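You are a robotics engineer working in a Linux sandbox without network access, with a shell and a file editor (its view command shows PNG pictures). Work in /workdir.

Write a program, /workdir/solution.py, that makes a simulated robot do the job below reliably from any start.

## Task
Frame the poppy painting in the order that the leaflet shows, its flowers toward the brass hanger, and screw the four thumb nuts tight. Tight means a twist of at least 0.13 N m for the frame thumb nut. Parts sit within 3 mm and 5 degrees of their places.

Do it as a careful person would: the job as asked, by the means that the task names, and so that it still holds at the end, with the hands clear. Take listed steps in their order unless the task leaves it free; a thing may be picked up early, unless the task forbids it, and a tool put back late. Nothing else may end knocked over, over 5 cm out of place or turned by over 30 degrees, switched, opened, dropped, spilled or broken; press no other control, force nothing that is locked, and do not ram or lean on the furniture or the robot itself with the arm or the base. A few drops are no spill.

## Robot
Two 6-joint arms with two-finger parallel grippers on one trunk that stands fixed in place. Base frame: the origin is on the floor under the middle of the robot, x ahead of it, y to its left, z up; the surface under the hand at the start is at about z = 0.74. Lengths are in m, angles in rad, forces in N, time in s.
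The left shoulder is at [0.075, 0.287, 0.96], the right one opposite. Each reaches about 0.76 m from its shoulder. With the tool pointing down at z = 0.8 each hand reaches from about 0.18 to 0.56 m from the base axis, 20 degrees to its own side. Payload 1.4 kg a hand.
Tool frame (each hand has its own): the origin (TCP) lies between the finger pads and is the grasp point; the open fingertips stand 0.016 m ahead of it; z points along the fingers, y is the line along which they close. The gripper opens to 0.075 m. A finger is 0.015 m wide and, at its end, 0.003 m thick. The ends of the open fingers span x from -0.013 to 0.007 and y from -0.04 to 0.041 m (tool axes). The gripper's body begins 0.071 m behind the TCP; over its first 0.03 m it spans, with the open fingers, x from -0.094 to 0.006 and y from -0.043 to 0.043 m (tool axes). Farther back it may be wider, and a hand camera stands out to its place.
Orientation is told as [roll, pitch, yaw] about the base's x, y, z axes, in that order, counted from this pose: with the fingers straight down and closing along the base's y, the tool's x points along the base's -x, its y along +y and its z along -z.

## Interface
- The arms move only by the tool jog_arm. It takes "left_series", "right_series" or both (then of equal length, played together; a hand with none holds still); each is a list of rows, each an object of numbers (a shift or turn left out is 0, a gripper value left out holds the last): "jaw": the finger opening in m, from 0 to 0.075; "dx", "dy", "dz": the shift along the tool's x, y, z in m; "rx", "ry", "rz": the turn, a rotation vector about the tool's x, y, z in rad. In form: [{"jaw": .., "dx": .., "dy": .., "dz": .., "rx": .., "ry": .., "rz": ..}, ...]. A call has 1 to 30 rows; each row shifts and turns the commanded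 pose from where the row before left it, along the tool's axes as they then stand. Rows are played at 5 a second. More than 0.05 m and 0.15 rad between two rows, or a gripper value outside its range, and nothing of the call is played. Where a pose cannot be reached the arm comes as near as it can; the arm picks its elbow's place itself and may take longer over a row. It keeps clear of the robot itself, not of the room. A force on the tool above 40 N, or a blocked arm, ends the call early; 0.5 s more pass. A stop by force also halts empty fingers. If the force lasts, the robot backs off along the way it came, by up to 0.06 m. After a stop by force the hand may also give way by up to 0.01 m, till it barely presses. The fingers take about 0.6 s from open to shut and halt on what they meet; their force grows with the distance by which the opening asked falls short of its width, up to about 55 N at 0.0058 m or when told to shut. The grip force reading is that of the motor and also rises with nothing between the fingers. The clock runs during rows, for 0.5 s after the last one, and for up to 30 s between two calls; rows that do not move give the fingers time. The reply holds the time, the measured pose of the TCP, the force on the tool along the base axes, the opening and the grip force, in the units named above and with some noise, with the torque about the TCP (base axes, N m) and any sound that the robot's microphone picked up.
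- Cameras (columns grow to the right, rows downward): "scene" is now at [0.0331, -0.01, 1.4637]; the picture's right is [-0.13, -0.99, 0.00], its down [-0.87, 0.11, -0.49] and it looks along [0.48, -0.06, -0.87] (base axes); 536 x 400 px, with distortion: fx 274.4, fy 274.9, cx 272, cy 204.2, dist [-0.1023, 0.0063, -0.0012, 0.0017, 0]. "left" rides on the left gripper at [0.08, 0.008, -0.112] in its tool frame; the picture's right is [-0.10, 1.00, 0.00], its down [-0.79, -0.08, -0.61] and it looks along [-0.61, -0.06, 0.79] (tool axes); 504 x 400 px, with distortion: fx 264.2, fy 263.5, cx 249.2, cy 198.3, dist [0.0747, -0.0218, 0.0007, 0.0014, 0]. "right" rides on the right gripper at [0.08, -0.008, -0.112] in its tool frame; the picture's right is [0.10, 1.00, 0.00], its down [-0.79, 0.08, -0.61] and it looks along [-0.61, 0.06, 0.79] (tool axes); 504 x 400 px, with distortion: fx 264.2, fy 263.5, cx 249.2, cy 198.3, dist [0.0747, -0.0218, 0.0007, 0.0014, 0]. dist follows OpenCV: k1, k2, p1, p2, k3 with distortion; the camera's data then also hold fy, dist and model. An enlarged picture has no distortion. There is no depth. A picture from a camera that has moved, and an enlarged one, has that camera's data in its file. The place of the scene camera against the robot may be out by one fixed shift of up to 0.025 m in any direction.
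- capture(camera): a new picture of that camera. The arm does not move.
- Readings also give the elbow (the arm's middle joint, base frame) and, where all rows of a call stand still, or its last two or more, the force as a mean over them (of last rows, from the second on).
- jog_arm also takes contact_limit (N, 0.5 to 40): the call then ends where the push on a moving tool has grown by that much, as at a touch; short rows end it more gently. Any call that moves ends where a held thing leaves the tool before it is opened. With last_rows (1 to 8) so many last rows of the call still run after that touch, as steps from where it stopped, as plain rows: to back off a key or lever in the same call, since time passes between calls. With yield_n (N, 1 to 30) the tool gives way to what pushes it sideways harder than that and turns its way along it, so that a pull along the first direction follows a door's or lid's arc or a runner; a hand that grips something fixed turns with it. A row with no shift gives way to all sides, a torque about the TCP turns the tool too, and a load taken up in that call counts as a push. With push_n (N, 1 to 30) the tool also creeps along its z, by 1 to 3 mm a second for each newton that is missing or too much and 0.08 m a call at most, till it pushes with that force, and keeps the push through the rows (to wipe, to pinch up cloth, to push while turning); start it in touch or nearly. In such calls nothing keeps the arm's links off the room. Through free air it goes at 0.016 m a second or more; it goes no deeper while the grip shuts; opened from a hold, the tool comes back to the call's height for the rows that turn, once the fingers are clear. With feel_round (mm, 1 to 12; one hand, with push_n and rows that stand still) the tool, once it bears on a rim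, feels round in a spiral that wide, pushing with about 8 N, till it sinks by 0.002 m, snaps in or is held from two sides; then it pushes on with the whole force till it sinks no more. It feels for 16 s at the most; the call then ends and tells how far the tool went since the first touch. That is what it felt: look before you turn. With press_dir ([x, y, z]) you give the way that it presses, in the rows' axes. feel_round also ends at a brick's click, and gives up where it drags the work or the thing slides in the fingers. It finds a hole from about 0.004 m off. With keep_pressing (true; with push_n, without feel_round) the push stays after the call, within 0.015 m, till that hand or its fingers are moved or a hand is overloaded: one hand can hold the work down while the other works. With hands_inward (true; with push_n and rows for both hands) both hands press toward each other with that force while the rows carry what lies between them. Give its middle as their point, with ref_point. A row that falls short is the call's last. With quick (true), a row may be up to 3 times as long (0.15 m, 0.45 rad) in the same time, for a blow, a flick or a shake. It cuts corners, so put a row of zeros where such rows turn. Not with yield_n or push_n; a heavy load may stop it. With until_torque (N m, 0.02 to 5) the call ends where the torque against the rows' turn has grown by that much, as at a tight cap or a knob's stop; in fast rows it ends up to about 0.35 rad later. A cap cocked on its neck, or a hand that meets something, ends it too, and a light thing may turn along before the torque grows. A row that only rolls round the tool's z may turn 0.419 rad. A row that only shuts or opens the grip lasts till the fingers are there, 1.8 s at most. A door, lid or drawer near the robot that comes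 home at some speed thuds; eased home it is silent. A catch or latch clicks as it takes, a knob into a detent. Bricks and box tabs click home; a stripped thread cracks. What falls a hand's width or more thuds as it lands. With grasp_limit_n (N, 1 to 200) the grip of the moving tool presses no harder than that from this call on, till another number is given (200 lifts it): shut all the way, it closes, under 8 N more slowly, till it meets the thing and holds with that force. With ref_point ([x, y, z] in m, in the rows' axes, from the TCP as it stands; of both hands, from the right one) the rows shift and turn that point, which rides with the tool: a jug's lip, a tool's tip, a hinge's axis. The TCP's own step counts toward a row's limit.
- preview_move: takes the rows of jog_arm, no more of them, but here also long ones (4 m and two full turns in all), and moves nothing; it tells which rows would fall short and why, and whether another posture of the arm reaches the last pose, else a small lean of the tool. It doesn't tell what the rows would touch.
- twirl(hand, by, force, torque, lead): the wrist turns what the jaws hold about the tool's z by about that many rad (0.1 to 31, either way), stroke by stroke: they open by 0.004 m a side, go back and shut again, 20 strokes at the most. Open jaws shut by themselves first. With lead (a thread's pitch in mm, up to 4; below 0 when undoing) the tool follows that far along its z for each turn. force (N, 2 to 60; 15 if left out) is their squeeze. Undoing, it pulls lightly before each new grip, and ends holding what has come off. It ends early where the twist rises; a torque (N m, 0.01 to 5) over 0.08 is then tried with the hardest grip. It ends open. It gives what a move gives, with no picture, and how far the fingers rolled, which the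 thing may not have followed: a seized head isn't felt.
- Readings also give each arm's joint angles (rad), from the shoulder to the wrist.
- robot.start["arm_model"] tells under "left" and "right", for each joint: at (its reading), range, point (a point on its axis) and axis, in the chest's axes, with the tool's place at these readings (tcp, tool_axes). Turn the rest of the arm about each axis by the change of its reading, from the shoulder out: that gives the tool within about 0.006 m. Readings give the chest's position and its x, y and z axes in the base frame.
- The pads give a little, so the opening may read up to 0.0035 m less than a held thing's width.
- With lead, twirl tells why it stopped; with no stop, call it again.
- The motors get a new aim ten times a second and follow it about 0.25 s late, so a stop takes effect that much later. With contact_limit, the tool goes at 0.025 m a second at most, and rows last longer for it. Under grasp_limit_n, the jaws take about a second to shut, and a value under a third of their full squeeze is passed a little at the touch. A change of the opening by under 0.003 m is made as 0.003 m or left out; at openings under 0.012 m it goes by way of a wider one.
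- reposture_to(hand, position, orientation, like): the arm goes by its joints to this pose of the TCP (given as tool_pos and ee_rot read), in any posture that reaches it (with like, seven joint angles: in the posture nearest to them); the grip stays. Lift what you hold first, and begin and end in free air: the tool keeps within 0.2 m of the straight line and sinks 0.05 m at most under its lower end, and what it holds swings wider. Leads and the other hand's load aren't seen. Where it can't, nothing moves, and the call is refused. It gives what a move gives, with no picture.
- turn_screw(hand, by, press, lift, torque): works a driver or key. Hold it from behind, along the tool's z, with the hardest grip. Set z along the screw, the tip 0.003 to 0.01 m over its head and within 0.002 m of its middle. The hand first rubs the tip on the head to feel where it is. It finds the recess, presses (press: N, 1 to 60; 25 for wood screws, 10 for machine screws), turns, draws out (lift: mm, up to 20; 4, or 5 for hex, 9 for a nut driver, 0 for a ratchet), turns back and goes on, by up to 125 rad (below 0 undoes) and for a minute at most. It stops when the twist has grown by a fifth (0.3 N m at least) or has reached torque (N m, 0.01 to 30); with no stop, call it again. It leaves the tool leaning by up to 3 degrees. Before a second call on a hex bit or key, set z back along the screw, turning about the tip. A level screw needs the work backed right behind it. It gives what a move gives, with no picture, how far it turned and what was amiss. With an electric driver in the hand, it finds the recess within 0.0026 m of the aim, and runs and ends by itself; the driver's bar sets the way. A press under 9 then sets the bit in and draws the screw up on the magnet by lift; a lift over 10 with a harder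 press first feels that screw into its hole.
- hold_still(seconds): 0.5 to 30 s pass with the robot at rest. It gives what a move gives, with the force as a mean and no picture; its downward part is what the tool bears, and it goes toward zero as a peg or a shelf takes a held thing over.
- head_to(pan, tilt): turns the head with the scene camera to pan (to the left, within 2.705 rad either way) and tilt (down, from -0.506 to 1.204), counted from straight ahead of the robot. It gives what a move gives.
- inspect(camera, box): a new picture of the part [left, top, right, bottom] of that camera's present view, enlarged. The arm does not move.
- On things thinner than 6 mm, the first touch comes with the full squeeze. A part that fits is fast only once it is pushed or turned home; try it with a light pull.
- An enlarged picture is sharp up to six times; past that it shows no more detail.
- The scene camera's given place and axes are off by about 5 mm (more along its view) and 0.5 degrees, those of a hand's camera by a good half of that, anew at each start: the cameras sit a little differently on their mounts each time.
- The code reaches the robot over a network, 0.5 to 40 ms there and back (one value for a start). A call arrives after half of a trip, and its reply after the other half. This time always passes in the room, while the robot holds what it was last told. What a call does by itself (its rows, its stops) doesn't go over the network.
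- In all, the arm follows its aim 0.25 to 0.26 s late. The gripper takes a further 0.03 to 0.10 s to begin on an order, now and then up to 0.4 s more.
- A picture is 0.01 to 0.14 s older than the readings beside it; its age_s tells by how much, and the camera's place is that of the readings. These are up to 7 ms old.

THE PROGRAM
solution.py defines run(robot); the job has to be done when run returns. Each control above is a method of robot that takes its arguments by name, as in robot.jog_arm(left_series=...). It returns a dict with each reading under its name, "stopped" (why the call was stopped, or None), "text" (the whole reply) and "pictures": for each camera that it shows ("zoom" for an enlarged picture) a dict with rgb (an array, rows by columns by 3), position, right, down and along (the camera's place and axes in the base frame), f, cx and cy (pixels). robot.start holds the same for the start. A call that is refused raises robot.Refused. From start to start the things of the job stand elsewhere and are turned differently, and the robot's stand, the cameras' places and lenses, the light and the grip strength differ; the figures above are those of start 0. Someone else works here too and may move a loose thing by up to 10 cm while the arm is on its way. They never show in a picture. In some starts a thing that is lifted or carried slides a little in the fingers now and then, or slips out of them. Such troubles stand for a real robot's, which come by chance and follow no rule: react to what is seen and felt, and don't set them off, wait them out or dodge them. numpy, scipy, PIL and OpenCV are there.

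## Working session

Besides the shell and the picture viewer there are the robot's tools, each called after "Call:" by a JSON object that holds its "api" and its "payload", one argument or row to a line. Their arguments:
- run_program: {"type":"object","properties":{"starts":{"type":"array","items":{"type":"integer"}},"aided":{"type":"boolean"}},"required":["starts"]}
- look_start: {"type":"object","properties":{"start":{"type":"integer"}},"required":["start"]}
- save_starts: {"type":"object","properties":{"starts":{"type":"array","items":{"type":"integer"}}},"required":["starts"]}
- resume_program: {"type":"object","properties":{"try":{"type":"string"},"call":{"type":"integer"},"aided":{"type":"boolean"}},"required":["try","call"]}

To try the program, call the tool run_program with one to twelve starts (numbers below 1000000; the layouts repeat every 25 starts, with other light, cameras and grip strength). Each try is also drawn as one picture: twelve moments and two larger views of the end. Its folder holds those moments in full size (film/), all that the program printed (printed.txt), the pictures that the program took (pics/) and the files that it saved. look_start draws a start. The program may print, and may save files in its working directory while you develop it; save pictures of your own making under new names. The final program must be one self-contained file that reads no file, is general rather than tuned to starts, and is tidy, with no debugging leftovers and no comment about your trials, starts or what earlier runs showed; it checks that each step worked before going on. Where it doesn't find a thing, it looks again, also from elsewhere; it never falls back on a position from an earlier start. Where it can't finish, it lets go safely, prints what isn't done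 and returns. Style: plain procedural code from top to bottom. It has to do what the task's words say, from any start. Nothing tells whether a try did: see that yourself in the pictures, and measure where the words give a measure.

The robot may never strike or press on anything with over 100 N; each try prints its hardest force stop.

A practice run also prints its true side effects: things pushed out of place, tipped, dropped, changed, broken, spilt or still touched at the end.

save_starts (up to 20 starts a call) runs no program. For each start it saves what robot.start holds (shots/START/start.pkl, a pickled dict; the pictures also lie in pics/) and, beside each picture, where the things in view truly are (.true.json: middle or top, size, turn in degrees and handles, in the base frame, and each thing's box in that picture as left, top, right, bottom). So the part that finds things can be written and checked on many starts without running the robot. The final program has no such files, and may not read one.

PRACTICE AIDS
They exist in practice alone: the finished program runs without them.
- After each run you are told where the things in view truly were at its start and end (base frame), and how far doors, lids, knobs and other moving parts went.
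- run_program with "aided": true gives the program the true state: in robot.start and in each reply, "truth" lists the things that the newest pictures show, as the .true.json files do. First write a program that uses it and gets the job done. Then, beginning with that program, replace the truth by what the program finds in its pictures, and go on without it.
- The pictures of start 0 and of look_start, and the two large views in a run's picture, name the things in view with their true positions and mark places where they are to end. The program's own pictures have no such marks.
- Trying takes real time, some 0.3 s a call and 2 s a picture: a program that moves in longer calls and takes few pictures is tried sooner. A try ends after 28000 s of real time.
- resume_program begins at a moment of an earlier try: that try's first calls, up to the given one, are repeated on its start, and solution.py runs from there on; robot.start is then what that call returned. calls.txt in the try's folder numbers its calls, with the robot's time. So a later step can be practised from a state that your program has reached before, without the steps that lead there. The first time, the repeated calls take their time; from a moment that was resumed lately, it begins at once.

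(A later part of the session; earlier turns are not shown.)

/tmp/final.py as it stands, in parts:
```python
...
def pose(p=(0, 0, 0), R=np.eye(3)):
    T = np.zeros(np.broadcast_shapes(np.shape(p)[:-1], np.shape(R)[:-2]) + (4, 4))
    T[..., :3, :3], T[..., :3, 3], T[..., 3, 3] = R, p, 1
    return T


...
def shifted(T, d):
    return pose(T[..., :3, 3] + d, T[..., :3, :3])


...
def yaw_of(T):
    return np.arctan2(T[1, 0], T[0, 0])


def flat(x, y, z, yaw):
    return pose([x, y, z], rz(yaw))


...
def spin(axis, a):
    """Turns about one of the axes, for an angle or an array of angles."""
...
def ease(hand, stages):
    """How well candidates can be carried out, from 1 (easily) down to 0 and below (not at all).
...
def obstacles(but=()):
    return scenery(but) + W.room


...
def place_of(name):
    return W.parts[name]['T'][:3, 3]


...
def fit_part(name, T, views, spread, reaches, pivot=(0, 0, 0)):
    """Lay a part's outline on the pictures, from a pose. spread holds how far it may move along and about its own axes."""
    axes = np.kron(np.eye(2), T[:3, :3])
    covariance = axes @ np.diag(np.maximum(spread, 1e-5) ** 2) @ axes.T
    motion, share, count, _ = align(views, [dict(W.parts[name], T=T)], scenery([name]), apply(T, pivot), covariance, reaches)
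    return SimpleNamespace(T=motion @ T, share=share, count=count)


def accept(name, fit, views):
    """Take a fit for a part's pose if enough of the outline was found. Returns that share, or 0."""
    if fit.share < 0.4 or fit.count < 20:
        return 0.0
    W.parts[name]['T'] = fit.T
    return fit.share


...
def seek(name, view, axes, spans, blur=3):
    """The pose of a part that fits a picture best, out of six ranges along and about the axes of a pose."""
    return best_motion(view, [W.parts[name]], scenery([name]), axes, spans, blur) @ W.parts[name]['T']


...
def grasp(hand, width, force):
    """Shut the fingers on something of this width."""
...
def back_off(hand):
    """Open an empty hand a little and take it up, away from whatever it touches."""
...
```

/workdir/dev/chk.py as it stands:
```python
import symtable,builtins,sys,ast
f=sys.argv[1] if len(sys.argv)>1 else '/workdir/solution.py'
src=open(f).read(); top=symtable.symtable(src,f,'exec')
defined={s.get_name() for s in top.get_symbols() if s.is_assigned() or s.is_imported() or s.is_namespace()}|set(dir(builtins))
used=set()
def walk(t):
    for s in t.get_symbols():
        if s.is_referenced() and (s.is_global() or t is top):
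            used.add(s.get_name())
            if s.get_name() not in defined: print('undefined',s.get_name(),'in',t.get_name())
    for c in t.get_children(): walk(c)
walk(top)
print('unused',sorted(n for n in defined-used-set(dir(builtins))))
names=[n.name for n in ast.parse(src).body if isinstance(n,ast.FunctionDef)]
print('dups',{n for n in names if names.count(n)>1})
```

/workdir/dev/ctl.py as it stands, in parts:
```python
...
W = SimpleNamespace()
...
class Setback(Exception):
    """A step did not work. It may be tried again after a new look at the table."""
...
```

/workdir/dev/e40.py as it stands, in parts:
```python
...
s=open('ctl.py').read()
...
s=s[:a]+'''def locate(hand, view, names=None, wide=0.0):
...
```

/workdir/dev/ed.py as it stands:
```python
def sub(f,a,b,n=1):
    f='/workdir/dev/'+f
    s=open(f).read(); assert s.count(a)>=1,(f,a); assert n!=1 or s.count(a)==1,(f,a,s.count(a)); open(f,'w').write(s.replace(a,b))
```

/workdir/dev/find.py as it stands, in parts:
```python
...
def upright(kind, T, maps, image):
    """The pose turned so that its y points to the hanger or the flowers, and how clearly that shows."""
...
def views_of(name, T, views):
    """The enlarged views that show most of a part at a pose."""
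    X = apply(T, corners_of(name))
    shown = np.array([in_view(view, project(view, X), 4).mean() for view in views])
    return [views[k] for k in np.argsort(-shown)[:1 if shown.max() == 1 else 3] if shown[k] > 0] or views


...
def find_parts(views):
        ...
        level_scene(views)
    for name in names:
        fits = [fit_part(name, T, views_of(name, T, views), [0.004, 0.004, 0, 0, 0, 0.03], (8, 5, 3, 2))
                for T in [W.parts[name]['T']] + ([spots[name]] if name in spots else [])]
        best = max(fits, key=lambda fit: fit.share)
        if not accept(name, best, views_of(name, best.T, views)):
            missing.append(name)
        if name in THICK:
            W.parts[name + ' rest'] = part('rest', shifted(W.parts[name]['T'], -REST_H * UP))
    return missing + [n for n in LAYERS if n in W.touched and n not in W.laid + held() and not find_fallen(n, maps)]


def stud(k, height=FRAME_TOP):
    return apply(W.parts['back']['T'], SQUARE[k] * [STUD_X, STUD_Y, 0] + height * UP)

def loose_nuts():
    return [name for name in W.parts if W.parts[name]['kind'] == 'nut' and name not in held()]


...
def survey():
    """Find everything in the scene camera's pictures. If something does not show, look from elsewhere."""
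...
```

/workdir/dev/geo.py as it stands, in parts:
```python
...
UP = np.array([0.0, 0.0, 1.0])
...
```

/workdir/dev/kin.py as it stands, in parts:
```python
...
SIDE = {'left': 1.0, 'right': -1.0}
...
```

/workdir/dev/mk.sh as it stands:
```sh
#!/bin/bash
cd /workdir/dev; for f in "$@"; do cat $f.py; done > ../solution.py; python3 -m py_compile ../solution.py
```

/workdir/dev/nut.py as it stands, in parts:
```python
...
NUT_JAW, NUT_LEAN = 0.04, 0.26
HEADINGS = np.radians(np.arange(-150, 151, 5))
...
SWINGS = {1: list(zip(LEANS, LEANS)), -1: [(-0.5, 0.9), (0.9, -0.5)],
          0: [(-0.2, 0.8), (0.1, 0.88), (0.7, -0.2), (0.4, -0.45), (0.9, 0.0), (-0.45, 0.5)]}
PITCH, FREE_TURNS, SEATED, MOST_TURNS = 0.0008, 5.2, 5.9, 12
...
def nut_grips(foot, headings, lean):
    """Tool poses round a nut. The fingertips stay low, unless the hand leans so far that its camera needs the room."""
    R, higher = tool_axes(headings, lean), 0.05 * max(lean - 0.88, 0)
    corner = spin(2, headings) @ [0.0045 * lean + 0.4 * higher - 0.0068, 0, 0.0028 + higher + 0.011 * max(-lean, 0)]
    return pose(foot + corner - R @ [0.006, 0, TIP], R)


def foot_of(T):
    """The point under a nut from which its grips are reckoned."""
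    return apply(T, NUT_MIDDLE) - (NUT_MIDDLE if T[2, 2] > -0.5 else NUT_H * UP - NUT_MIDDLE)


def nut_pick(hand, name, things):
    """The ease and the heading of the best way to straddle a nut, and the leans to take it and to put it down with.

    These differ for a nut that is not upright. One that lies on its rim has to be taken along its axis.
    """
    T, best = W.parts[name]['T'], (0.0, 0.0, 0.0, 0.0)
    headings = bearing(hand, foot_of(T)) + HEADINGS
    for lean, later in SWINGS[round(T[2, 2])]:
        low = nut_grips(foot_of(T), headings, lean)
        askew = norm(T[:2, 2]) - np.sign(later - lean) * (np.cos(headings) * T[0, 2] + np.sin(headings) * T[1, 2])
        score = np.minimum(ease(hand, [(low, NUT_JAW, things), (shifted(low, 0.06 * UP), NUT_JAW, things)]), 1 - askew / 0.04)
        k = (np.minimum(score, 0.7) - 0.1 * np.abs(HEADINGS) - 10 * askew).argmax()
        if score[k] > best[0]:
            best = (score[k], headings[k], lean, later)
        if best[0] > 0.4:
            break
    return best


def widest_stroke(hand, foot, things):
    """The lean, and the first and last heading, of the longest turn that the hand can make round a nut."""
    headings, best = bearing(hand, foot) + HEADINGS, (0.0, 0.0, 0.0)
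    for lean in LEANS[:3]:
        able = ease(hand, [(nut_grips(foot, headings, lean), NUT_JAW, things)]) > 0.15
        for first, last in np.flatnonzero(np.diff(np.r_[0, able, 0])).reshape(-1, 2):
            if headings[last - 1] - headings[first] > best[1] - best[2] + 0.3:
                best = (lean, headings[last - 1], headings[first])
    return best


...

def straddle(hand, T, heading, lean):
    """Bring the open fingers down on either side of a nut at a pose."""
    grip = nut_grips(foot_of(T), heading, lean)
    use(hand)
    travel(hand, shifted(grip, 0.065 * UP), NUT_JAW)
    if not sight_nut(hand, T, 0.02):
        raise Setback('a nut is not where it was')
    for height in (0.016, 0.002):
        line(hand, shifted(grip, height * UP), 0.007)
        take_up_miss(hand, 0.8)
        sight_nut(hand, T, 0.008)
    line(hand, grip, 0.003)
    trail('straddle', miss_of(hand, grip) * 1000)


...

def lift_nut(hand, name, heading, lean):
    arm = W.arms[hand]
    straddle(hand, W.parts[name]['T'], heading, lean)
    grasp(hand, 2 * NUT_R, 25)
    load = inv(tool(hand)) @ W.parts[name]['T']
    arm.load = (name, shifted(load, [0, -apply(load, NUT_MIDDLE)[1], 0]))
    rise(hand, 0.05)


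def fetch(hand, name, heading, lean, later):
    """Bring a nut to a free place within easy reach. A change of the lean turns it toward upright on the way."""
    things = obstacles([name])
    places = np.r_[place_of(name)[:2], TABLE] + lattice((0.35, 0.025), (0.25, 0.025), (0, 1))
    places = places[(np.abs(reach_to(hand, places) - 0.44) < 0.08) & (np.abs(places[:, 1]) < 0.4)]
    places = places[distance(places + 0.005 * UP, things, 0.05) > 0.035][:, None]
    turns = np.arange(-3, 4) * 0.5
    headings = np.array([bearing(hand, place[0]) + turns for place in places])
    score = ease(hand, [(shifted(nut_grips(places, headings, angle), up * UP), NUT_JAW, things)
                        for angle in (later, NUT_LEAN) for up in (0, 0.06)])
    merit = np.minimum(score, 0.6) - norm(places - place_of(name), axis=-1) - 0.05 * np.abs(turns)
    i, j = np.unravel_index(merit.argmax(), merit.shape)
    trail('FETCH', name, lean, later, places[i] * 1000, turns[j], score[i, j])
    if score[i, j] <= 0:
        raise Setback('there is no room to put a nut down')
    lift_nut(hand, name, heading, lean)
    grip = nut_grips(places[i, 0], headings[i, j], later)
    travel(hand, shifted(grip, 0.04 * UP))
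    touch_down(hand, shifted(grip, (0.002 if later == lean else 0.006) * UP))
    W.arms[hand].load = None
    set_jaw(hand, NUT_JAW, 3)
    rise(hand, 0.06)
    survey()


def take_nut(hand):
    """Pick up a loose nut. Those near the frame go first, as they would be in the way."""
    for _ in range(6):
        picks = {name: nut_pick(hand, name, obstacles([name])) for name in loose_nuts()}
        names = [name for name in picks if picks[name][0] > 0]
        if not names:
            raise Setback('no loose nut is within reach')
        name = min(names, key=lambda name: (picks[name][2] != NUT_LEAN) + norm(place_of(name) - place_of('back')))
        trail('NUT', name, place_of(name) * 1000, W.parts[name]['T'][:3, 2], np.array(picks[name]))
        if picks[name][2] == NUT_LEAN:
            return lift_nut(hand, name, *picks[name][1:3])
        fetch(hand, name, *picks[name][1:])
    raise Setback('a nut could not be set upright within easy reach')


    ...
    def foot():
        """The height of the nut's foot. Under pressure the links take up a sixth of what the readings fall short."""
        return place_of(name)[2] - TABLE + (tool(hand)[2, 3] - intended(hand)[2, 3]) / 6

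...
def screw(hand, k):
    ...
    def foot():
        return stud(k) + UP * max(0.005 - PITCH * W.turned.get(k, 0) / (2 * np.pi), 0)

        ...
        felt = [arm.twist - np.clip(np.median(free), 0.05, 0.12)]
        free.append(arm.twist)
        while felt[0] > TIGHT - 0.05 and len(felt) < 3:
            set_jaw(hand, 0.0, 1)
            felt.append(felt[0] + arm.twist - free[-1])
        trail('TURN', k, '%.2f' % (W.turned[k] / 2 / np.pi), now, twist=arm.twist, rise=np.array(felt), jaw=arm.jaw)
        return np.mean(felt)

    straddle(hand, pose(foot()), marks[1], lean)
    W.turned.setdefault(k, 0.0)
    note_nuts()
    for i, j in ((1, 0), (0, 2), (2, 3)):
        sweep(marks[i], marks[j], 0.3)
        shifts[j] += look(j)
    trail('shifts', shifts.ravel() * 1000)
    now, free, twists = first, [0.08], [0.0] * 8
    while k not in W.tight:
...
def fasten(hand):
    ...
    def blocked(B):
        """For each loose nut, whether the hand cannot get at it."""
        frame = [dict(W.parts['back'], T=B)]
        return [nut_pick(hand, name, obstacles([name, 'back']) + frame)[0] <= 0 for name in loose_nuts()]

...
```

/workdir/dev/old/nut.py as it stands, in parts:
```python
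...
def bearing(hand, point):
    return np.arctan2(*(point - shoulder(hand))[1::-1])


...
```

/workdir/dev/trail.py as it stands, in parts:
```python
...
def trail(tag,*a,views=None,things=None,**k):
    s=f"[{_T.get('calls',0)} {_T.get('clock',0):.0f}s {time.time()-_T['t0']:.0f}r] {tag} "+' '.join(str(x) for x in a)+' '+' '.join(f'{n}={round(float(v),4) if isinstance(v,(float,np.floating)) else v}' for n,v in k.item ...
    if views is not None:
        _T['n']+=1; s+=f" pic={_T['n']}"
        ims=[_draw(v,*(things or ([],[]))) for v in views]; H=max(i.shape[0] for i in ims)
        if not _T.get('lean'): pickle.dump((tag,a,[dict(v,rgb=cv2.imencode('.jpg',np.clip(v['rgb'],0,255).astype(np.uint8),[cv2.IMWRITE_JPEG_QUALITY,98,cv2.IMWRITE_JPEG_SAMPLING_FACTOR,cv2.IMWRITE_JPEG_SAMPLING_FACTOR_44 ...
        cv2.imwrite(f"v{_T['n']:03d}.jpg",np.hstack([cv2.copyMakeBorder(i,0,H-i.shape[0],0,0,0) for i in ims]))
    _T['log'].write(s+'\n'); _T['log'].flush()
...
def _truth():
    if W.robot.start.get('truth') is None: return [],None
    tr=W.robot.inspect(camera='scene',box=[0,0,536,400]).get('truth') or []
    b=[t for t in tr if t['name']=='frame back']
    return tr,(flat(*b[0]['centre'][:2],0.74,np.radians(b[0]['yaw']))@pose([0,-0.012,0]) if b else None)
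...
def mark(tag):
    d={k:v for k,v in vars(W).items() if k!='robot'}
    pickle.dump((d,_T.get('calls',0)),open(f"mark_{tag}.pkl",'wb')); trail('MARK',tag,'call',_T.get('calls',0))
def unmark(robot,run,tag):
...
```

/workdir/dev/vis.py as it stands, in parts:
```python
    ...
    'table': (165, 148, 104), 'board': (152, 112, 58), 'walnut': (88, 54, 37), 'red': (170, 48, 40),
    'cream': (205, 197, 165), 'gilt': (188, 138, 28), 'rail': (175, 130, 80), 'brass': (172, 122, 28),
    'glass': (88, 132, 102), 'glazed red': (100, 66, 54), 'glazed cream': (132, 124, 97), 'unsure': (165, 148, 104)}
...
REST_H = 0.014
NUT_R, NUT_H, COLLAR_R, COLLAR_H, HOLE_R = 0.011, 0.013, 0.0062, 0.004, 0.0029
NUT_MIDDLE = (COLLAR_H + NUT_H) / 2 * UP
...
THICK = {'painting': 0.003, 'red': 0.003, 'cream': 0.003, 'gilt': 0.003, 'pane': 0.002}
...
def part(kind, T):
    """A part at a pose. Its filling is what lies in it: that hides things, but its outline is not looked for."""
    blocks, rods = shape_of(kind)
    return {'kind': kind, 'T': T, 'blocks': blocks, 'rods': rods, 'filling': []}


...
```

View /tmp/a.png

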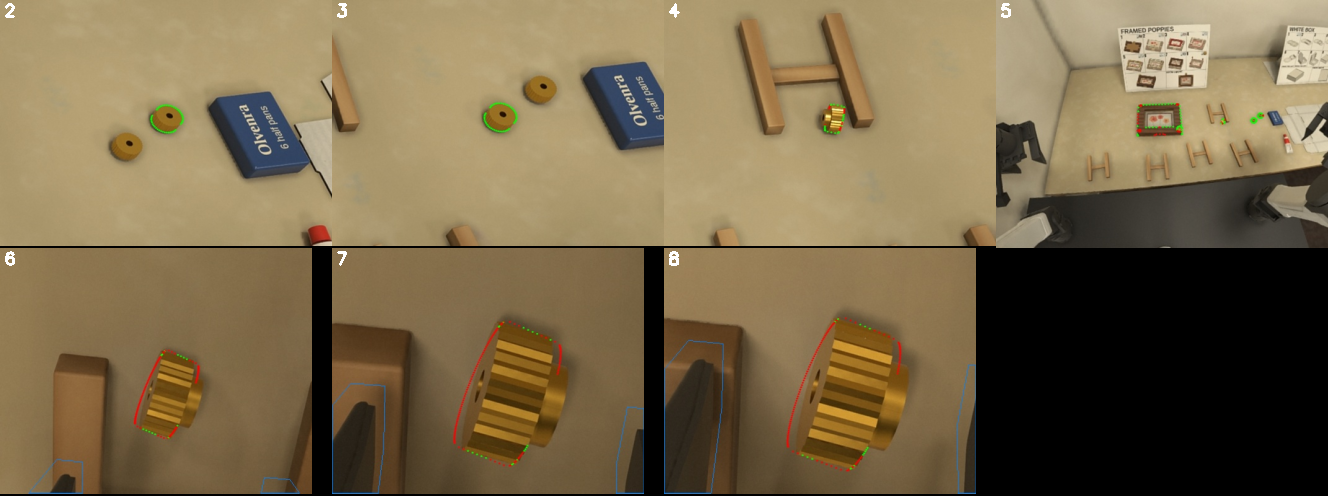

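```bash
cd /workdir/dev; cat > e45.py <<'E'
from ed import sub
def cut(f,a,b,new):
    f='/workdir/dev/'+f; s=open(f).read(); i=s.index(a); j=s.index(b,i); open(f,'w').write(s[:i]+new+s[j:])
sub('vis.py',"'rail': (175, 130, 80)","'rail': (175, 124, 76)")
sub('find.py','''            W.parts[name + ' rest'] = part('rest', shifted(W.parts[name]['T'], -REST_H * UP))
''','''            W.parts[name + ' rest'] = part('rest', shifted(W.parts[name]['T'], -REST_H * UP))
    for name in [name + ' rest' for name in THICK if name in W.laid]:
        T, shown = W.parts[name]['T'], views_of(name, W.parts[name]['T'], views)
        T = seek(name, shown[0], T, [(0.02, 0.002)] * 2 + [(0, 1)] * 3 + [(0.25, 0.04)], 2)
        accept(name, fit_part(name, T, shown, [0.002, 0.002, 0, 0, 0, 0.03], (4, 3, 2)), shown)
''')
sub('nut.py','''(0.9, 0.0), (-0.45, 0.5)]}''','''(0.9, 0.0), (-0.45, 0.5), (0.2, -0.5), (0.1, 0.1), (0.5, 0.5)]}''')
cut('nut.py','def nut_pick(','def widest_stroke','''def nut_pick(hand, name, things):
    """The best way to straddle a nut: its ease, the tool's pose, the width, and the leans to take and to set it down with.

    One that lies on its rim is taken along its axis, to be swung upright. Failing that it is taken by its faces.
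    """
    T, best = W.parts[name]['T'], SimpleNamespace(score=0.0)
    headings, on_rim = bearing(hand, foot_of(T)) + HEADINGS, abs(T[2, 2]) < 0.5
    ahead, offsets = spin(2, headings)[..., 0], np.array([0, -1, 1, -2, 2])[:1 + 4 * on_rim, None] * 0.0022
    for lean, later in SWINGS[round(T[2, 2])]:
        low = nut_grips(foot_of(T) + offsets[..., None] * ahead, headings, lean)
        askew = (ahead @ T[:3, 2]) ** 2 / 2 if later == lean else on_rim - np.sign(later - lean) * ahead @ T[:3, 2]
        score = np.minimum(ease(hand, [(low, NUT_JAW, things), (shifted(low, 0.06 * UP), NUT_JAW, things)]), 1 - askew / 0.04)
        k = (np.minimum(score, 0.7) - 0.1 * np.abs(HEADINGS) - 10 * askew - 30 * np.abs(offsets)).argmax()
        if score.flat[k] > best.score:
            best = SimpleNamespace(score=score.flat[k], grip=low.reshape(-1, 4, 4)[k], lean=lean, later=later,
                                   width=NUT_H if on_rim and later == lean else 2 * NUT_R)
        if best.score > 0.4:
            break
    return best


''')
sub('nut.py','''def straddle(hand, T, heading, lean):
    """Bring the open fingers down on either side of a nut at a pose."""
    grip = nut_grips(foot_of(T), heading, lean)
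''','''def straddle(hand, T, grip):
    """Bring the open fingers down to a grip, on either side of a nut at the pose T."""
''')
sub('nut.py','''def lift_nut(hand, name, heading, lean):''','''def lift_nut(hand, name, pick):''')
sub('nut.py','''W.parts[name]['T'], heading, lean)
    grasp(hand, 2 * NUT_R, 25)''','''W.parts[name]['T'], pick.grip)
    grasp(hand, pick.width, 25)''')
sub('nut.py','def fetch(hand, name, heading, lean, later):','def fetch(hand, name, pick):')
sub('nut.py','for angle in (later, NUT_LEAN)','for angle in (pick.later, NUT_LEAN)')
sub('nut.py',"trail('FETCH', name, lean, later,","trail('FETCH', name, pick.lean, pick.later,")
sub('nut.py','''    lift_nut(hand, name, heading, lean)
    grip = nut_grips(places[i, 0], headings[i, j], later)''','''    lift_nut(hand, name, pick)
    grip = nut_grips(places[i, 0], headings[i, j], pick.later)''')
sub('nut.py',"(0.002 if later == lean else 0.006)","(0.002 if W.parts[name]['T'][2, 2] > 0.9 and pick.later == pick.lean else 0.006)")
sub('nut.py',"(0.002 if W.parts[name]['T'][2, 2] > 0.9 and pick.later == pick.lean else 0.006)","0.005")
sub('nut.py',"if picks[name][0] > 0]","if picks[name].score > 0]")
sub('nut.py',"(picks[name][2] != NUT_LEAN)","(picks[name].lean != NUT_LEAN)")
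sub('nut.py',"np.array(picks[name]))","picks[name].score, picks[name].lean, picks[name].later)")
sub('nut.py','''        if picks[name][2] == NUT_LEAN:
            return lift_nut(hand, name, *picks[name][1:3])
        fetch(hand, name, *picks[name][1:])''','''        if picks[name].lean == NUT_LEAN:
            return lift_nut(hand, name, picks[name])
        fetch(hand, name, picks[name])''')
sub('nut.py',"straddle(hand, pose(foot()), marks[1], lean)","straddle(hand, pose(foot()), nut_grips(foot(), marks[1], lean))")
sub('nut.py',"+ frame)[0] <= 0","+ frame).score <= 0")
E
python3 e45.py; sed -i 's/shifted(grip, 0.005 \* UP))/shifted(grip, 0.005 * UP))/' nut.py; grep -n "touch_down(hand, shifted" nut.py; cat > exp31.py <<'E'

def tn():
    tr,B=_truth(); out=[t for t in tr if t['name']=='frame thumb nut']
    trail('TRUE nuts',[(t['centre'],t['yaw'],t['tilt']) for t in out]); return out
def odd():
    n=[n for n in loose_nuts() if W.parts[n]['T'][2,2]<0.5]; return n[0] if n else None
def go(name,p):
    trail('PICK',W.parts[name]['T'][:3,2],{k:v for k,v in vars(p).items() if k!='grip'})
    if p.score<=0: raise Setback('no pick')
    fetch('right',name,p); tn()
def run(robot):
    robot = unmark(robot, '040_start116', 'setback0')
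    hand='right'
    try:
        for h in SIDE: back_off(h)
        survey(); tn()
        trail('RESTS',[(n,(place_of(n)[:2]*1000).round(),round(np.degrees(yaw_of(W.parts[n]['T'])))) for n in W.parts if 'rest' in n])
        name=odd(); p=nut_pick(hand,name,obstacles([name])); go(name,p)
        name=min(loose_nuts(),key=lambda n:-place_of(n)[1]); p=nut_pick(hand,name,obstacles([name]))
        # tip it over on purpose, twice
        keep=dict(SWINGS); SWINGS[1]=[(-0.5,0.95)]; p=nut_pick(hand,name,obstacles([name])); SWINGS.update(keep); go(name,p)
        name=odd()
        if name:
            keep=W.parts[name]['T']; W.parts[name]['T']=keep@pose(NUT_MIDDLE)@pose(R=spin(0,np.pi))@pose(-NUT_MIDDLE)
            p=nut_pick(hand,name,obstacles([name])); W.parts[name]['T']=keep; go(name,p); mark('flipped')
        for _ in range(4):
            name=odd()
            if not name: break
            go(name,nut_pick(hand,name,obstacles([name])))
    except Setback as t:
        trail('SETBACK',t); tn()
        for h in SIDE: back_off(h)
E
./mk.sh geo kin vis ctl plan act find shove lay nut trail main exp31; python3 chk.py
```

```text
137:    touch_down(hand, shifted(grip, 0.005 * UP))
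unused ['run']
dups {'run', 'view_of'}
```

Call:
{"api": "resume_program", "payload": {
  "try": "040_start116",
  "call": 408,
  "aided": true
}}

```text
start 116: the program ran to its end; ended at 890 s after 168 calls; force stops 0; side effects: none; picture: runs/043_start116/film.png
truly, at the start (base frame, m): frame back middle [0.508, -0.016, 0.763], turned -18.0 degrees; poppy painting middle [0.509, -0.302, 0.755], turned -97.0 degrees; red window mount middle [0.273, -0.003, 0.755], turned -90.0 degrees; cream window mount middle [0.295, -0.373, 0.755], turned -83.0 degrees; gilt slip middle [0.313, -0.182, 0.755], turned -86.0 degrees; acrylic pane middle [0.296, 0.239, 0.755], turned -84.0 degrees; walnut frame middle [0.57, 0.279, 0.746], turned 28.0 degrees; frame thumb nut middle [0.415, -0.424, 0.746], turned -48.0 degrees; frame thumb nut middle [0.413, -0.311, 0.746], turned 157.0 degrees; frame thumb nut middle [0.471, -0.515, 0.746], turned 107.0 degrees; frame thumb nut middle [0.448, -0.471, 0.746], turned 119.0 degrees; sheet rest middle [0.273, -0.003, 0.747], turned -90.0 degrees; sheet rest middle [0.313, -0.182, 0.747], turned -86.0 degrees; sheet rest middle [0.295, -0.373, 0.747], turned -83.0 degrees; sheet rest middle [0.509, -0.302, 0.747], turned -97.0 degrees; sheet rest middle [0.296, 0.239, 0.747], turned -84.0 degrees
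truly, at the end (base frame, m): frame back middle [0.501, -0.031, 0.763], turned -94.0 degrees; poppy painting middle [0.49, -0.03, 0.749], turned -94.0 degrees; red window mount middle [0.489, -0.03, 0.752], turned -94.0 degrees; cream window mount middle [0.489, -0.03, 0.755], turned 86.0 degrees; gilt slip middle [0.489, -0.03, 0.758], turned -94.0 degrees; acrylic pane middle [0.489, -0.029, 0.761], turned -94.0 degrees; walnut frame middle [0.489, -0.03, 0.769], turned -94.0 degrees; frame thumb nut middle [0.432, -0.38, 0.746], turned 145.0 degrees; frame thumb nut middle [0.419, -0.11, 0.782], turned 165.0 degrees; frame thumb nut middle [0.471, -0.515, 0.746], turned 107.0 degrees; frame thumb nut middle [0.448, -0.471, 0.746], turned 119.0 degrees; sheet rest middle [0.296, 0.238, 0.747], turned -84.0 degrees; sheet rest middle [0.295, -0.373, 0.747], turned -83.0 degrees; red tube middle [0.313, -0.589, 0.748], turned -5.0 degrees; white box right front ear middle [0.278, -0.702, 0.741], turned to -0.0 degrees (shut 90.0, open 0.0); white box inner wall middle [0.383, -0.65, 0.741], turned to -0.0 degrees (shut 90.0, open 0.0)
truly, parts that move: white box inner wall turns from 90 (shut) to 0 (open) degrees: -0 at the start, -0 to -0 on the way, -0 at the end; white box right front ear turns from 90 (shut) to 0 (open) degrees: -0 at the start, -0 to -0 on the way, -0 at the end
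```

```bash
cd /workdir; ls; ls dev; ls runs | tail -20; cat runs/043_start116/trail.txt | cut -c1-220 | head -150
```

```text
__pycache__
dev
pics
runs
shots
solution.py
start0
act.py
aided.py
bak
chk.py
ctl.py
dbg.py
draw.py
e40.py
e41.py
e42.py
e43.py
e44.py
e45.py
ed.py
exp1.py
exp10.py
exp11.py
exp12.py
exp13.py
exp14.py
exp15.py
exp16.py
exp17.py
exp18.py
exp19.py
exp2.py
exp20.py
exp21.py
exp22.py
exp23.py
exp24.py
exp25.py
exp3.py
exp30.py
exp31.py
exp4.py
exp5.py
exp6.py
exp7.py
exp8.py
exp9.py
find.py
geo.py
head.txt
kin.py
lay.py
layouts.py
lib0.py
m1.py
main.py
mk.sh
nut.py
old
p1.py
p10.py
p11.py
p12.py
p2.py
p3.py
p4.py
p5.py
p6.py
p7.py
p8.py
p9.py
plan.py
res.py
res.sh
shove.py
show.py
strip.py
t1.py
t10.py
t11.py
t12.py
t13.py
t14.py
t15.py
t16.py
t17.py
t18.py
t19.py
t2.py
t20.py
t21.py
t3.py
t30.py
t31.py
t4.py
t40.py
t41.py
t42.py
t43.py
t44.py
t5.py
t6.py
t7.py
t8.py
t9.py
trail.py
util.py
vis.py
038_start109
038_start110
038_start111
038_start112
039_start100
040_start101
040_start104
040_start105
040_start106
040_start107
040_start112
040_start113
040_start114
040_start115
040_start116
040_start117
040_start118
041_start116
042_start116
043_start116
[411 684s 4r] travel right [ 190. -470. 1000.] lift=0.0 room=0.002 margin=0.3325
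[420 690s 11r] spot back [482.91 -27.62] -92.00000000000001 score=0.6826
[420 690s 11r] refit back [-0.01 -0.    0.    0.    0.   -0.03] share=0.9377 count=271 pic=1
[420 690s 11r] refit painting rest [ -3.45  -7.72  -0.    -0.     0.   104.4 ] share=0.5745 count=54 pic=2
[420 690s 12r] refit red rest [-0.15  0.5  -0.   -0.    0.   -2.12] share=0.6282 count=49 pic=3
[420 690s 12r] refit cream rest [ 0.08 -0.23 -0.    0.    0.    0.97] share=0.5437 count=56 pic=4
[420 690s 12r] refit gilt rest [ 0.6   0.03 -0.   -0.    0.   -0.76] share=0.5254 count=62 pic=5
[420 690s 12r] refit pane rest [ 0.19 -2.03 -0.   -0.   -0.    9.51] share=0.5872 count=64 pic=6
[420 690s 12r] spot nut [ 466. -514.] score=0.8445
[421 690s 15r] nut at [ 466. -514.  740.] [ 0.44  0.09 -0.  ] [0. 0. 1.] [0.93 0.76 0.75] score=0.9334 pic=7
[421 690s 15r] spot nut [ 442. -470.] score=0.7745
[422 690s 16r] nut at [ 442. -470.  740.] [ 1.09 -0.28  0.  ] [0. 0. 1.] [0.93 0.77 0.74] score=0.9337 pic=8
[422 690s 16r] spot nut [ 452. -320.] score=0.2878
[423 690s 18r] nut at [ 452. -320.  740.] [ 2.08  7.65 11.  ] [-0.34 -0.94  0.  ] [0.32 0.31 0.78] score=0.7762 pic=9
[423 690s 18r] spot nut [ 452. -506.] score=0.1261
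[423 690s 18r] SURVEY []  pic=10
[424 690s 18r] TRUE nuts [([0.457, -0.32, 0.75], -13.0, 90), ([0.419, -0.11, 0.782], 165.0, 0), ([0.471, -0.515, 0.746], 107.0, 0), ([0.448, -0.471, 0.746], 119.0, 0)] 
[424 690s 18r] RESTS [('red rest', array([267.,  -1.]), 90), ('gilt rest', array([ 308., -180.]), 95), ('cream rest', array([ 290., -372.]), 97), ('painting rest', array([ 500., -308.]), -91), ('pane rest', array([291., 
[424 690s 18r] PICK [-0.34 -0.94  0.  ] {'score': np.float64(0.4515529609734772), 'lean': -0.2, 'later': 0.8, 'width': 0.022} 
[424 690s 18r] FETCH nut 1 -0.2 0.8 [[ 454.08 -387.35  740.  ]] 0.0 1.0 
[424 690s 19r] travel right [ 451.57 -317.49  827.77] lift=0.0 room=0.002 margin=0.5866
[426 700s 22r] nut outline [ 0.29  0.08 -0.03] score=0.8283 pic=11
[428 702s 24r] nut outline [-0.39  0.16 -0.05] score=0.8645 pic=12
[430 703s 25r] nut outline [-0.27 -0.11  0.05] score=0.846 pic=13
[431 704s 25r] straddle [-1.04  0.49 -0.42  4.67  5.08  1.61] 
[432 707s 27r] jaw 0.0199 0.022 21.1 
[433 708s 29r] travel right [ 443.27 -384.96  798.81] lift=0.015 room=0.002 margin=0.6315
[436 718s 41r] down 2.116455758368607 
[437 719s 42r] down 2.898606849152996 
[438 720s 43r] down 3.491361449161734 
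[439 721s 44r] down 0.26535373097047454 
[440 722s 45r] down 0.1983841849143575 
[442 725s 47r] travel right [ 190. -470. 1000.] lift=0.0 room=0.002 margin=0.3325
[451 730s 54r] spot back [482.91 -27.62] -92.00000000000001 score=0.6837
[451 730s 54r] refit back [ 0.   -0.    0.    0.    0.   -0.08] share=0.9377 count=271 pic=14
[451 730s 54r] refit painting rest [-0.09  0.02 -0.   -0.    0.    1.82] share=0.5408 count=53 pic=15
[451 730s 55r] refit red rest [-0.03  0.01 -0.   -0.    0.   -0.47] share=0.6538 count=51 pic=16
[451 730s 55r] refit cream rest [ 0.11  0.   -0.    0.    0.    0.72] share=0.534 count=55 pic=17
[451 730s 55r] refit gilt rest [-0.15  0.05 -0.   -0.    0.    1.54] share=0.4576 count=54 pic=18
[451 730s 55r] refit pane rest [ 0.11 -0.   -0.   -0.   -0.    0.82] share=0.5963 count=65 pic=19
[451 730s 55r] spot nut [ 466. -514.] score=0.8455
[452 730s 58r] nut at [ 466. -514.  740.] [ 0.44  0.09 -0.  ] [0. 0. 1.] [0.93 0.76 0.75] score=0.9316 pic=20
[452 730s 58r] spot nut [ 442. -470.] score=0.7733
[453 730s 59r] nut at [ 442. -470.  740.] [ 1.09 -0.28  0.  ] [0. 0. 1.] [0.93 0.77 0.75] score=0.9321 pic=21
[453 730s 59r] spot nut [ 450. -388.] score=0.7286
[454 730s 61r] nut at [ 450. -388.  740.] [ 0.17  0.6  -0.  ] [0. 0. 1.] [0.94 0.78 0.7 ] score=0.9353 pic=22
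[454 730s 61r] spot nut [ 452. -506.] score=0.1265
[454 730s 61r] SURVEY []  pic=23
[455 730s 61r] TRUE nuts [([0.455, -0.389, 0.746], 144.0, 0), ([0.419, -0.11, 0.782], 165.0, 0), ([0.471, -0.515, 0.746], 107.0, 0), ([0.448, -0.471, 0.746], 119.0, 0)] 
[455 730s 61r] PICK [0. 0. 1.] {'score': np.float64(0.7230342851891003), 'lean': -0.5, 'later': 0.95, 'width': 0.022} 
[455 730s 61r] FETCH nut 1 -0.5 0.95 [[ 450.17 -387.4   740.  ]] -0.5 0.983376392886104 
[455 730s 61r] travel right [ 450.72 -391.64  825.17] lift=0.0 room=0.002 margin=0.2272
[457 740s 64r] nut seen [-1.85 -0.15 -5.7 ] clarity=1.0 score=0.9211 pic=24
[459 742s 66r] nut seen [ 0.27 -0.29  1.72] clarity=1.0 score=1.0321 pic=25
[461 743s 67r] nut seen [-0.   -0.18  0.66] clarity=1.0 score=1.0275 pic=26
[462 744s 68r] straddle [-0.37 -0.69 -0.12  1.82 -1.9   0.35] 
[463 747s 70r] jaw 0.021 0.022 22.1 
[464 749s 71r] travel right [ 441.68 -379.95  800.95] lift=0.06 room=0.002 margin=0.5993
[467 758s 82r] down 3.568346468412531 
[468 759s 83r] down 3.305476327560508 
[469 760s 83r] down 1.9398333593874106 
[470 761s 84r] down 0.25283180598645316 
[471 762s 85r] down 0.2508492694993647 
[473 765s 87r] travel right [ 190. -470. 1000.] lift=0.0 room=0.002 margin=0.3325
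[482 770s 94r] spot back [482.91 -27.62] -92.00000000000001 score=0.6833
[482 770s 94r] refit back [ 0.    0.01 -0.    0.   -0.    0.19] share=0.9343 count=270 pic=27
[482 770s 95r] refit painting rest [ 0.01 -0.02 -0.   -0.    0.    0.18] share=0.5102 count=50 pic=28
[482 770s 95r] refit red rest [-0.09  0.01 -0.   -0.    0.   -0.38] share=0.6795 count=53 pic=29
[482 770s 95r] refit cream rest [ 0.1   0.03 -0.    0.    0.    0.7 ] share=0.5922 count=61 pic=30
[482 770s 95r] refit gilt rest [ 0.02 -0.06 -0.   -0.    0.   -1.35] share=0.4746 count=56 pic=31
[482 770s 95r] refit pane rest [-0.07  0.01 -0.   -0.   -0.    0.16] share=0.6147 count=67 pic=32
[482 770s 96r] spot nut [ 466. -514.] score=0.847
[483 770s 99r] nut at [ 466. -514.  740.] [ 0.44  0.09 -0.  ] [0. 0. 1.] [0.93 0.76 0.75] score=0.9336 pic=33
[483 770s 99r] spot nut [ 452. -384.] score=0.8102
[484 770s 100r] nut at [ 452. -384.  740.] [ 5.66 -4.38 11.  ] [-0.77  0.64  0.  ] [0.57 0.58 0.91] score=0.9091 pic=34
[484 770s 100r] spot nut [ 442. -470.] score=0.7709
[485 770s 101r] nut at [ 442. -470.  740.] [ 1.09 -0.28  0.  ] [0. 0. 1.] [0.94 0.77 0.75] score=0.9353 pic=35
[485 770s 101r] spot nut [ 452. -506.] score=0.1266
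[485 770s 101r] SURVEY []  pic=36
[486 770s 102r] TRUE nuts [([0.458, -0.386, 0.75], -131.0, 90), ([0.419, -0.11, 0.782], 165.0, 0), ([0.471, -0.515, 0.746], 107.0, 0), ([0.448, -0.471, 0.746], 119.0, 0)] 
[486 770s 102r] PICK [-0.77  0.64  0.  ] {'score': np.float64(0.7285674210785527), 'lean': -0.2, 'later': 0.8, 'width': 0.022} 
[486 770s 102r] FETCH nut 2 -0.2 0.8 [[ 457.66 -388.38  740.  ]] 0.0 1.0 
[486 770s 102r] travel right [ 452.28 -383.94  827.77] lift=0.0 room=0.002 margin=0.2268
[488 781s 105r] nut outline [-1.11  0.43 -0.32] score=0.8589 pic=37
[490 783s 107r] nut outline [ 0.22 -0.34  0.14] score=0.9709 pic=38
[492 784s 107r] nut outline [-0.55  0.1  -0.21] score=0.9608 pic=39
[493 785s 108r] straddle [-0.06 -1.06 -0.19 -2.41  0.31 -5.16] 
[494 788s 110r] jaw 0.0199 0.022 21.6 
[495 789s 112r] travel right [ 446.86 -385.98  798.81] lift=0.03 room=0.002 margin=0.6476
[498 797s 121r] down 2.577624021061653 
[499 798s 122r] down 3.026924751962423 
[500 799s 122r] down 2.4770250573058483 
[501 800s 123r] down 0.6031084549231736 
[502 801s 125r] down 0.24758473946417947 
[504 804s 127r] travel right [ 190. -470. 1000.] lift=0.0 room=0.002 margin=0.3325
[513 808s 133r] spot back [482.91 -27.62] -92.00000000000001 score=0.684
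[513 808s 133r] refit back [-0.   -0.    0.    0.   -0.   -0.02] share=0.9377 count=271 pic=40
[513 808s 133r] refit painting rest [-0.02  0.01 -0.   -0.    0.   -0.07] share=0.5204 count=51 pic=41
[513 808s 133r] refit red rest [ 0.12  0.   -0.   -0.    0.    0.58] share=0.6667 count=52 pic=42
[513 808s 134r] refit cream rest [ 0.01 -0.01 -0.    0.    0.   -0.35] share=0.5825 count=60 pic=43
[513 808s 134r] refit gilt rest [-0.27  0.09 -0.   -0.    0.    4.24] share=0.4322 count=51 pic=44
[513 808s 134r] refit pane rest [-0.08 -0.01 -0.   -0.    0.   -0.32] share=0.5688 count=62 pic=45
[513 808s 134r] spot nut [ 466. -514.] score=0.8482
[514 808s 137r] nut at [ 466. -514.  740.] [ 0.44  0.09 -0.  ] [0. 0. 1.] [0.93 0.76 0.75] score=0.9337 pic=46
[514 808s 137r] spot nut [ 442. -470.] score=0.7706
[515 808s 138r] nut at [ 442. -470.  740.] [ 1.09 -0.28  0.  ] [0. 0. 1.] [0.93 0.77 0.74] score=0.9344 pic=47
[515 808s 138r] spot nut [ 458. -386.] score=0.7505
[516 808s 139r] nut at [ 458. -386.  740.] [ 1.61 -3.83 13.  ] [ 0.  0. -1.] [0.68 0.86 0.7 ] score=0.8527 pic=48
[516 808s 139r] spot nut [ 452. -506.] score=0.1252
[516 808s 139r] SURVEY []  pic=49
[517 808s 140r] TRUE nuts [] 
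[517 808s 140r] MARK flipped call 517 
[517 808s 140r] PICK [ 0.  0. -1.] {'score': np.float64(0.8877499939358835), 'lean': -0.5, 'later': 0.9, 'width': 0.022} 
[517 808s 140r] FETCH nut 1 -0.5 0.9 [[ 459.61 -389.83  740.  ]] -0.5 1.0 
[517 808s 140r] travel right [ 459.79 -394.1   825.17] lift=0.0 room=0.002 margin=0.2684
[519 818s 143r] nut outline [-2.07  0.7  -0.09] score=0.9228 pic=50
[521 821s 145r] nut outline [-0.07 -0.9   0.07] score=0.9173 pic=51
[523 822s 146r] nut outline [ 0.33  0.27 -0.01] score=0.9374 pic=52
[524 823s 146r] straddle [ 0.24 -0.93  0.07 -1.71 -0.79 -2.28] 
[525 826s 149r] jaw 0.0207 0.022 21.2 
[526 827s 150r] travel right [ 450.77 -382.05  798.94] lift=0.045 room=0.002 margin=0.675
[529 836s 160r] down 2.887769264127371 
[530 837s 160r] down 1.132657289759309 
[531 838s 161r] down 0.4111362567674748 
[533 841s 163r] travel right [ 190. -470. 1000.] lift=0.0 room=0.002 margin=0.3325
[542 846s 169r] spot back [482.91 -27.62] -92.00000000000001 score=0.6841
[542 846s 169r] refit back [ 0.01 -0.    0.    0.    0.   -0.14] share=0.9377 count=271 pic=53
[542 846s 170r] refit painting rest [-0.01 -0.   -0.   -0.    0.    0.18] share=0.5306 count=52 pic=54
[542 846s 170r] refit red rest [-0.1   0.   -0.   -0.    0.   -0.26] share=0.6795 count=53 pic=55
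[542 846s 170r] refit cream rest [-0.01 -0.01 -0.    0.    0.   -0.36] share=0.5825 count=60 pic=56
[542 846s 170r] refit gilt rest [ 0.29 -0.02  0.   -0.    0.   -1.82] share=0.4661 count=55 pic=57
[542 846s 170r] refit pane rest [ 0.07  0.02 -0.   -0.    0.    0.43] share=0.6055 count=66 pic=58
[542 846s 171r] spot nut [ 466. -514.] score=0.8443
[543 846s 173r] nut at [ 466. -514.  740.] [ 0.44  0.09 -0.  ] [0. 0. 1.] [0.93 0.76 0.75] score=0.9323 pic=59
[543 846s 173r] spot nut [ 462. -388.] score=0.816
[544 846s 175r] nut at [ 462. -388.  740.] [-7.44  6.24 11.  ] [ 0.77 -0.64  0.  ] [0.65 0.63 0.92] score=0.917 pic=60
[544 846s 175r] spot nut [ 442. -470.] score=0.7681
[545 846s 176r] nut at [ 442. -470.  740.] [ 1.09 -0.28  0.  ] [0. 0. 1.] [0.93 0.77 0.75] score=0.9333 pic=61
[545 846s 176r] spot nut [ 452. -506.] score=0.1252
[545 846s 176r] SURVEY []  pic=62
[546 846s 177r] TRUE nuts [([0.465, -0.388, 0.75], 51.0, 90), ([0.419, -0.11, 0.782], 165.0, 0), ([0.471, -0.515, 0.746], 107.0, 0), ([0.448, -0.471, 0.746], 119.0, 0)] 
[546 846s 177r] PICK [ 0.77 -0.64  0.  ] {'score': np.float64(0.6224642837081114), 'lean': -0.2, 'later': 0.8, 'width': 0.022} 
[546 846s 177r] FETCH nut 2 -0.2 0.8 [[ 429.56 -381.76  740.  ]] 0.0 1.0 
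[546 846s 177r] travel right [ 462.1  -388.34  827.77] lift=0.0 room=0.002 margin=0.2
[548 857s 180r] nut outline [-0.92 -0.17 -0.16] score=0.8984 pic=63
[550 859s 181r] nut outline [0.35 0.24 0.04] score=0.9541 pic=64
[552 860s 182r] nut outline [-0.15 -0.57  0.1 ] score=0.9578 pic=65
[553 861s 182r] straddle [-2.09 -1.45  0.31 -1.15  3.83  5.71] 
[554 864s 185r] jaw 0.0196 0.022 21.2 
[555 865s 186r] travel right [ 418.75 -379.37  798.81] lift=0.03 room=0.002 margin=0.5246
```

```bash
cd /workdir/dev; wc -l geo.py kin.py vis.py ctl.py plan.py act.py find.py shove.py lay.py nut.py main.py trail.py; cat mk.sh; cat res.sh; cat exp31.py
```

```text
    84 geo.py
    75 kin.py
   409 vis.py
   339 ctl.py
   212 plan.py
   203 act.py
   297 find.py
    77 shove.py
   343 lay.py
   342 nut.py
    82 main.py
    73 trail.py
  2536 total
#!/bin/bash
cd /workdir/dev; for f in "$@"; do cat $f.py; done > ../solution.py; python3 -m py_compile ../solution.py
#!/bin/bash
# res.sh RUN TAG [extra python line]
cat > res.py <<P

def run(robot):
    robot = unmark(robot, '$1', '$2')
    try:
        ${3:-pass}
        work()
        print('The painting is framed and the four nuts are tight.')
    except Setback as trouble:
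        print('Stopped', trouble)
    trail('END', W.laid, W.tight, W.setbacks)
P
./mk.sh geo kin vis ctl plan act find shove lay nut trail main res; grep "MARK $2 " ../runs/$1/trail.txt

def tn():
    tr,B=_truth(); out=[t for t in tr if t['name']=='frame thumb nut']
    trail('TRUE nuts',[(t['centre'],t['yaw'],t['tilt']) for t in out]); return out
def odd():
    n=[n for n in loose_nuts() if W.parts[n]['T'][2,2]<0.5]; return n[0] if n else None
def go(name,p):
    trail('PICK',W.parts[name]['T'][:3,2],{k:v for k,v in vars(p).items() if k!='grip'})
    if p.score<=0: raise Setback('no pick')
    fetch('right',name,p); tn()
def run(robot):
    robot = unmark(robot, '040_start116', 'setback0')
    hand='right'
    try:
        for h in SIDE: back_off(h)
        survey(); tn()
        trail('RESTS',[(n,(place_of(n)[:2]*1000).round(),round(np.degrees(yaw_of(W.parts[n]['T'])))) for n in W.parts if 'rest' in n])
        name=odd(); p=nut_pick(hand,name,obstacles([name])); go(name,p)
        name=min(loose_nuts(),key=lambda n:-place_of(n)[1]); p=nut_pick(hand,name,obstacles([name]))
        # tip it over on purpose, twice
        keep=dict(SWINGS); SWINGS[1]=[(-0.5,0.95)]; p=nut_pick(hand,name,obstacles([name])); SWINGS.update(keep); go(name,p)
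        name=odd()
        if name:
            keep=W.parts[name]['T']; W.parts[name]['T']=keep@pose(NUT_MIDDLE)@pose(R=spin(0,np.pi))@pose(-NUT_MIDDLE)
            p=nut_pick(hand,name,obstacles([name])); W.parts[name]['T']=keep; go(name,p); mark('flipped')
        for _ in range(4):
            name=odd()
            if not name: break
            go(name,nut_pick(hand,name,obstacles([name])))
    except Setback as t:
        trail('SETBACK',t); tn()
        for h in SIDE: back_off(h)
```

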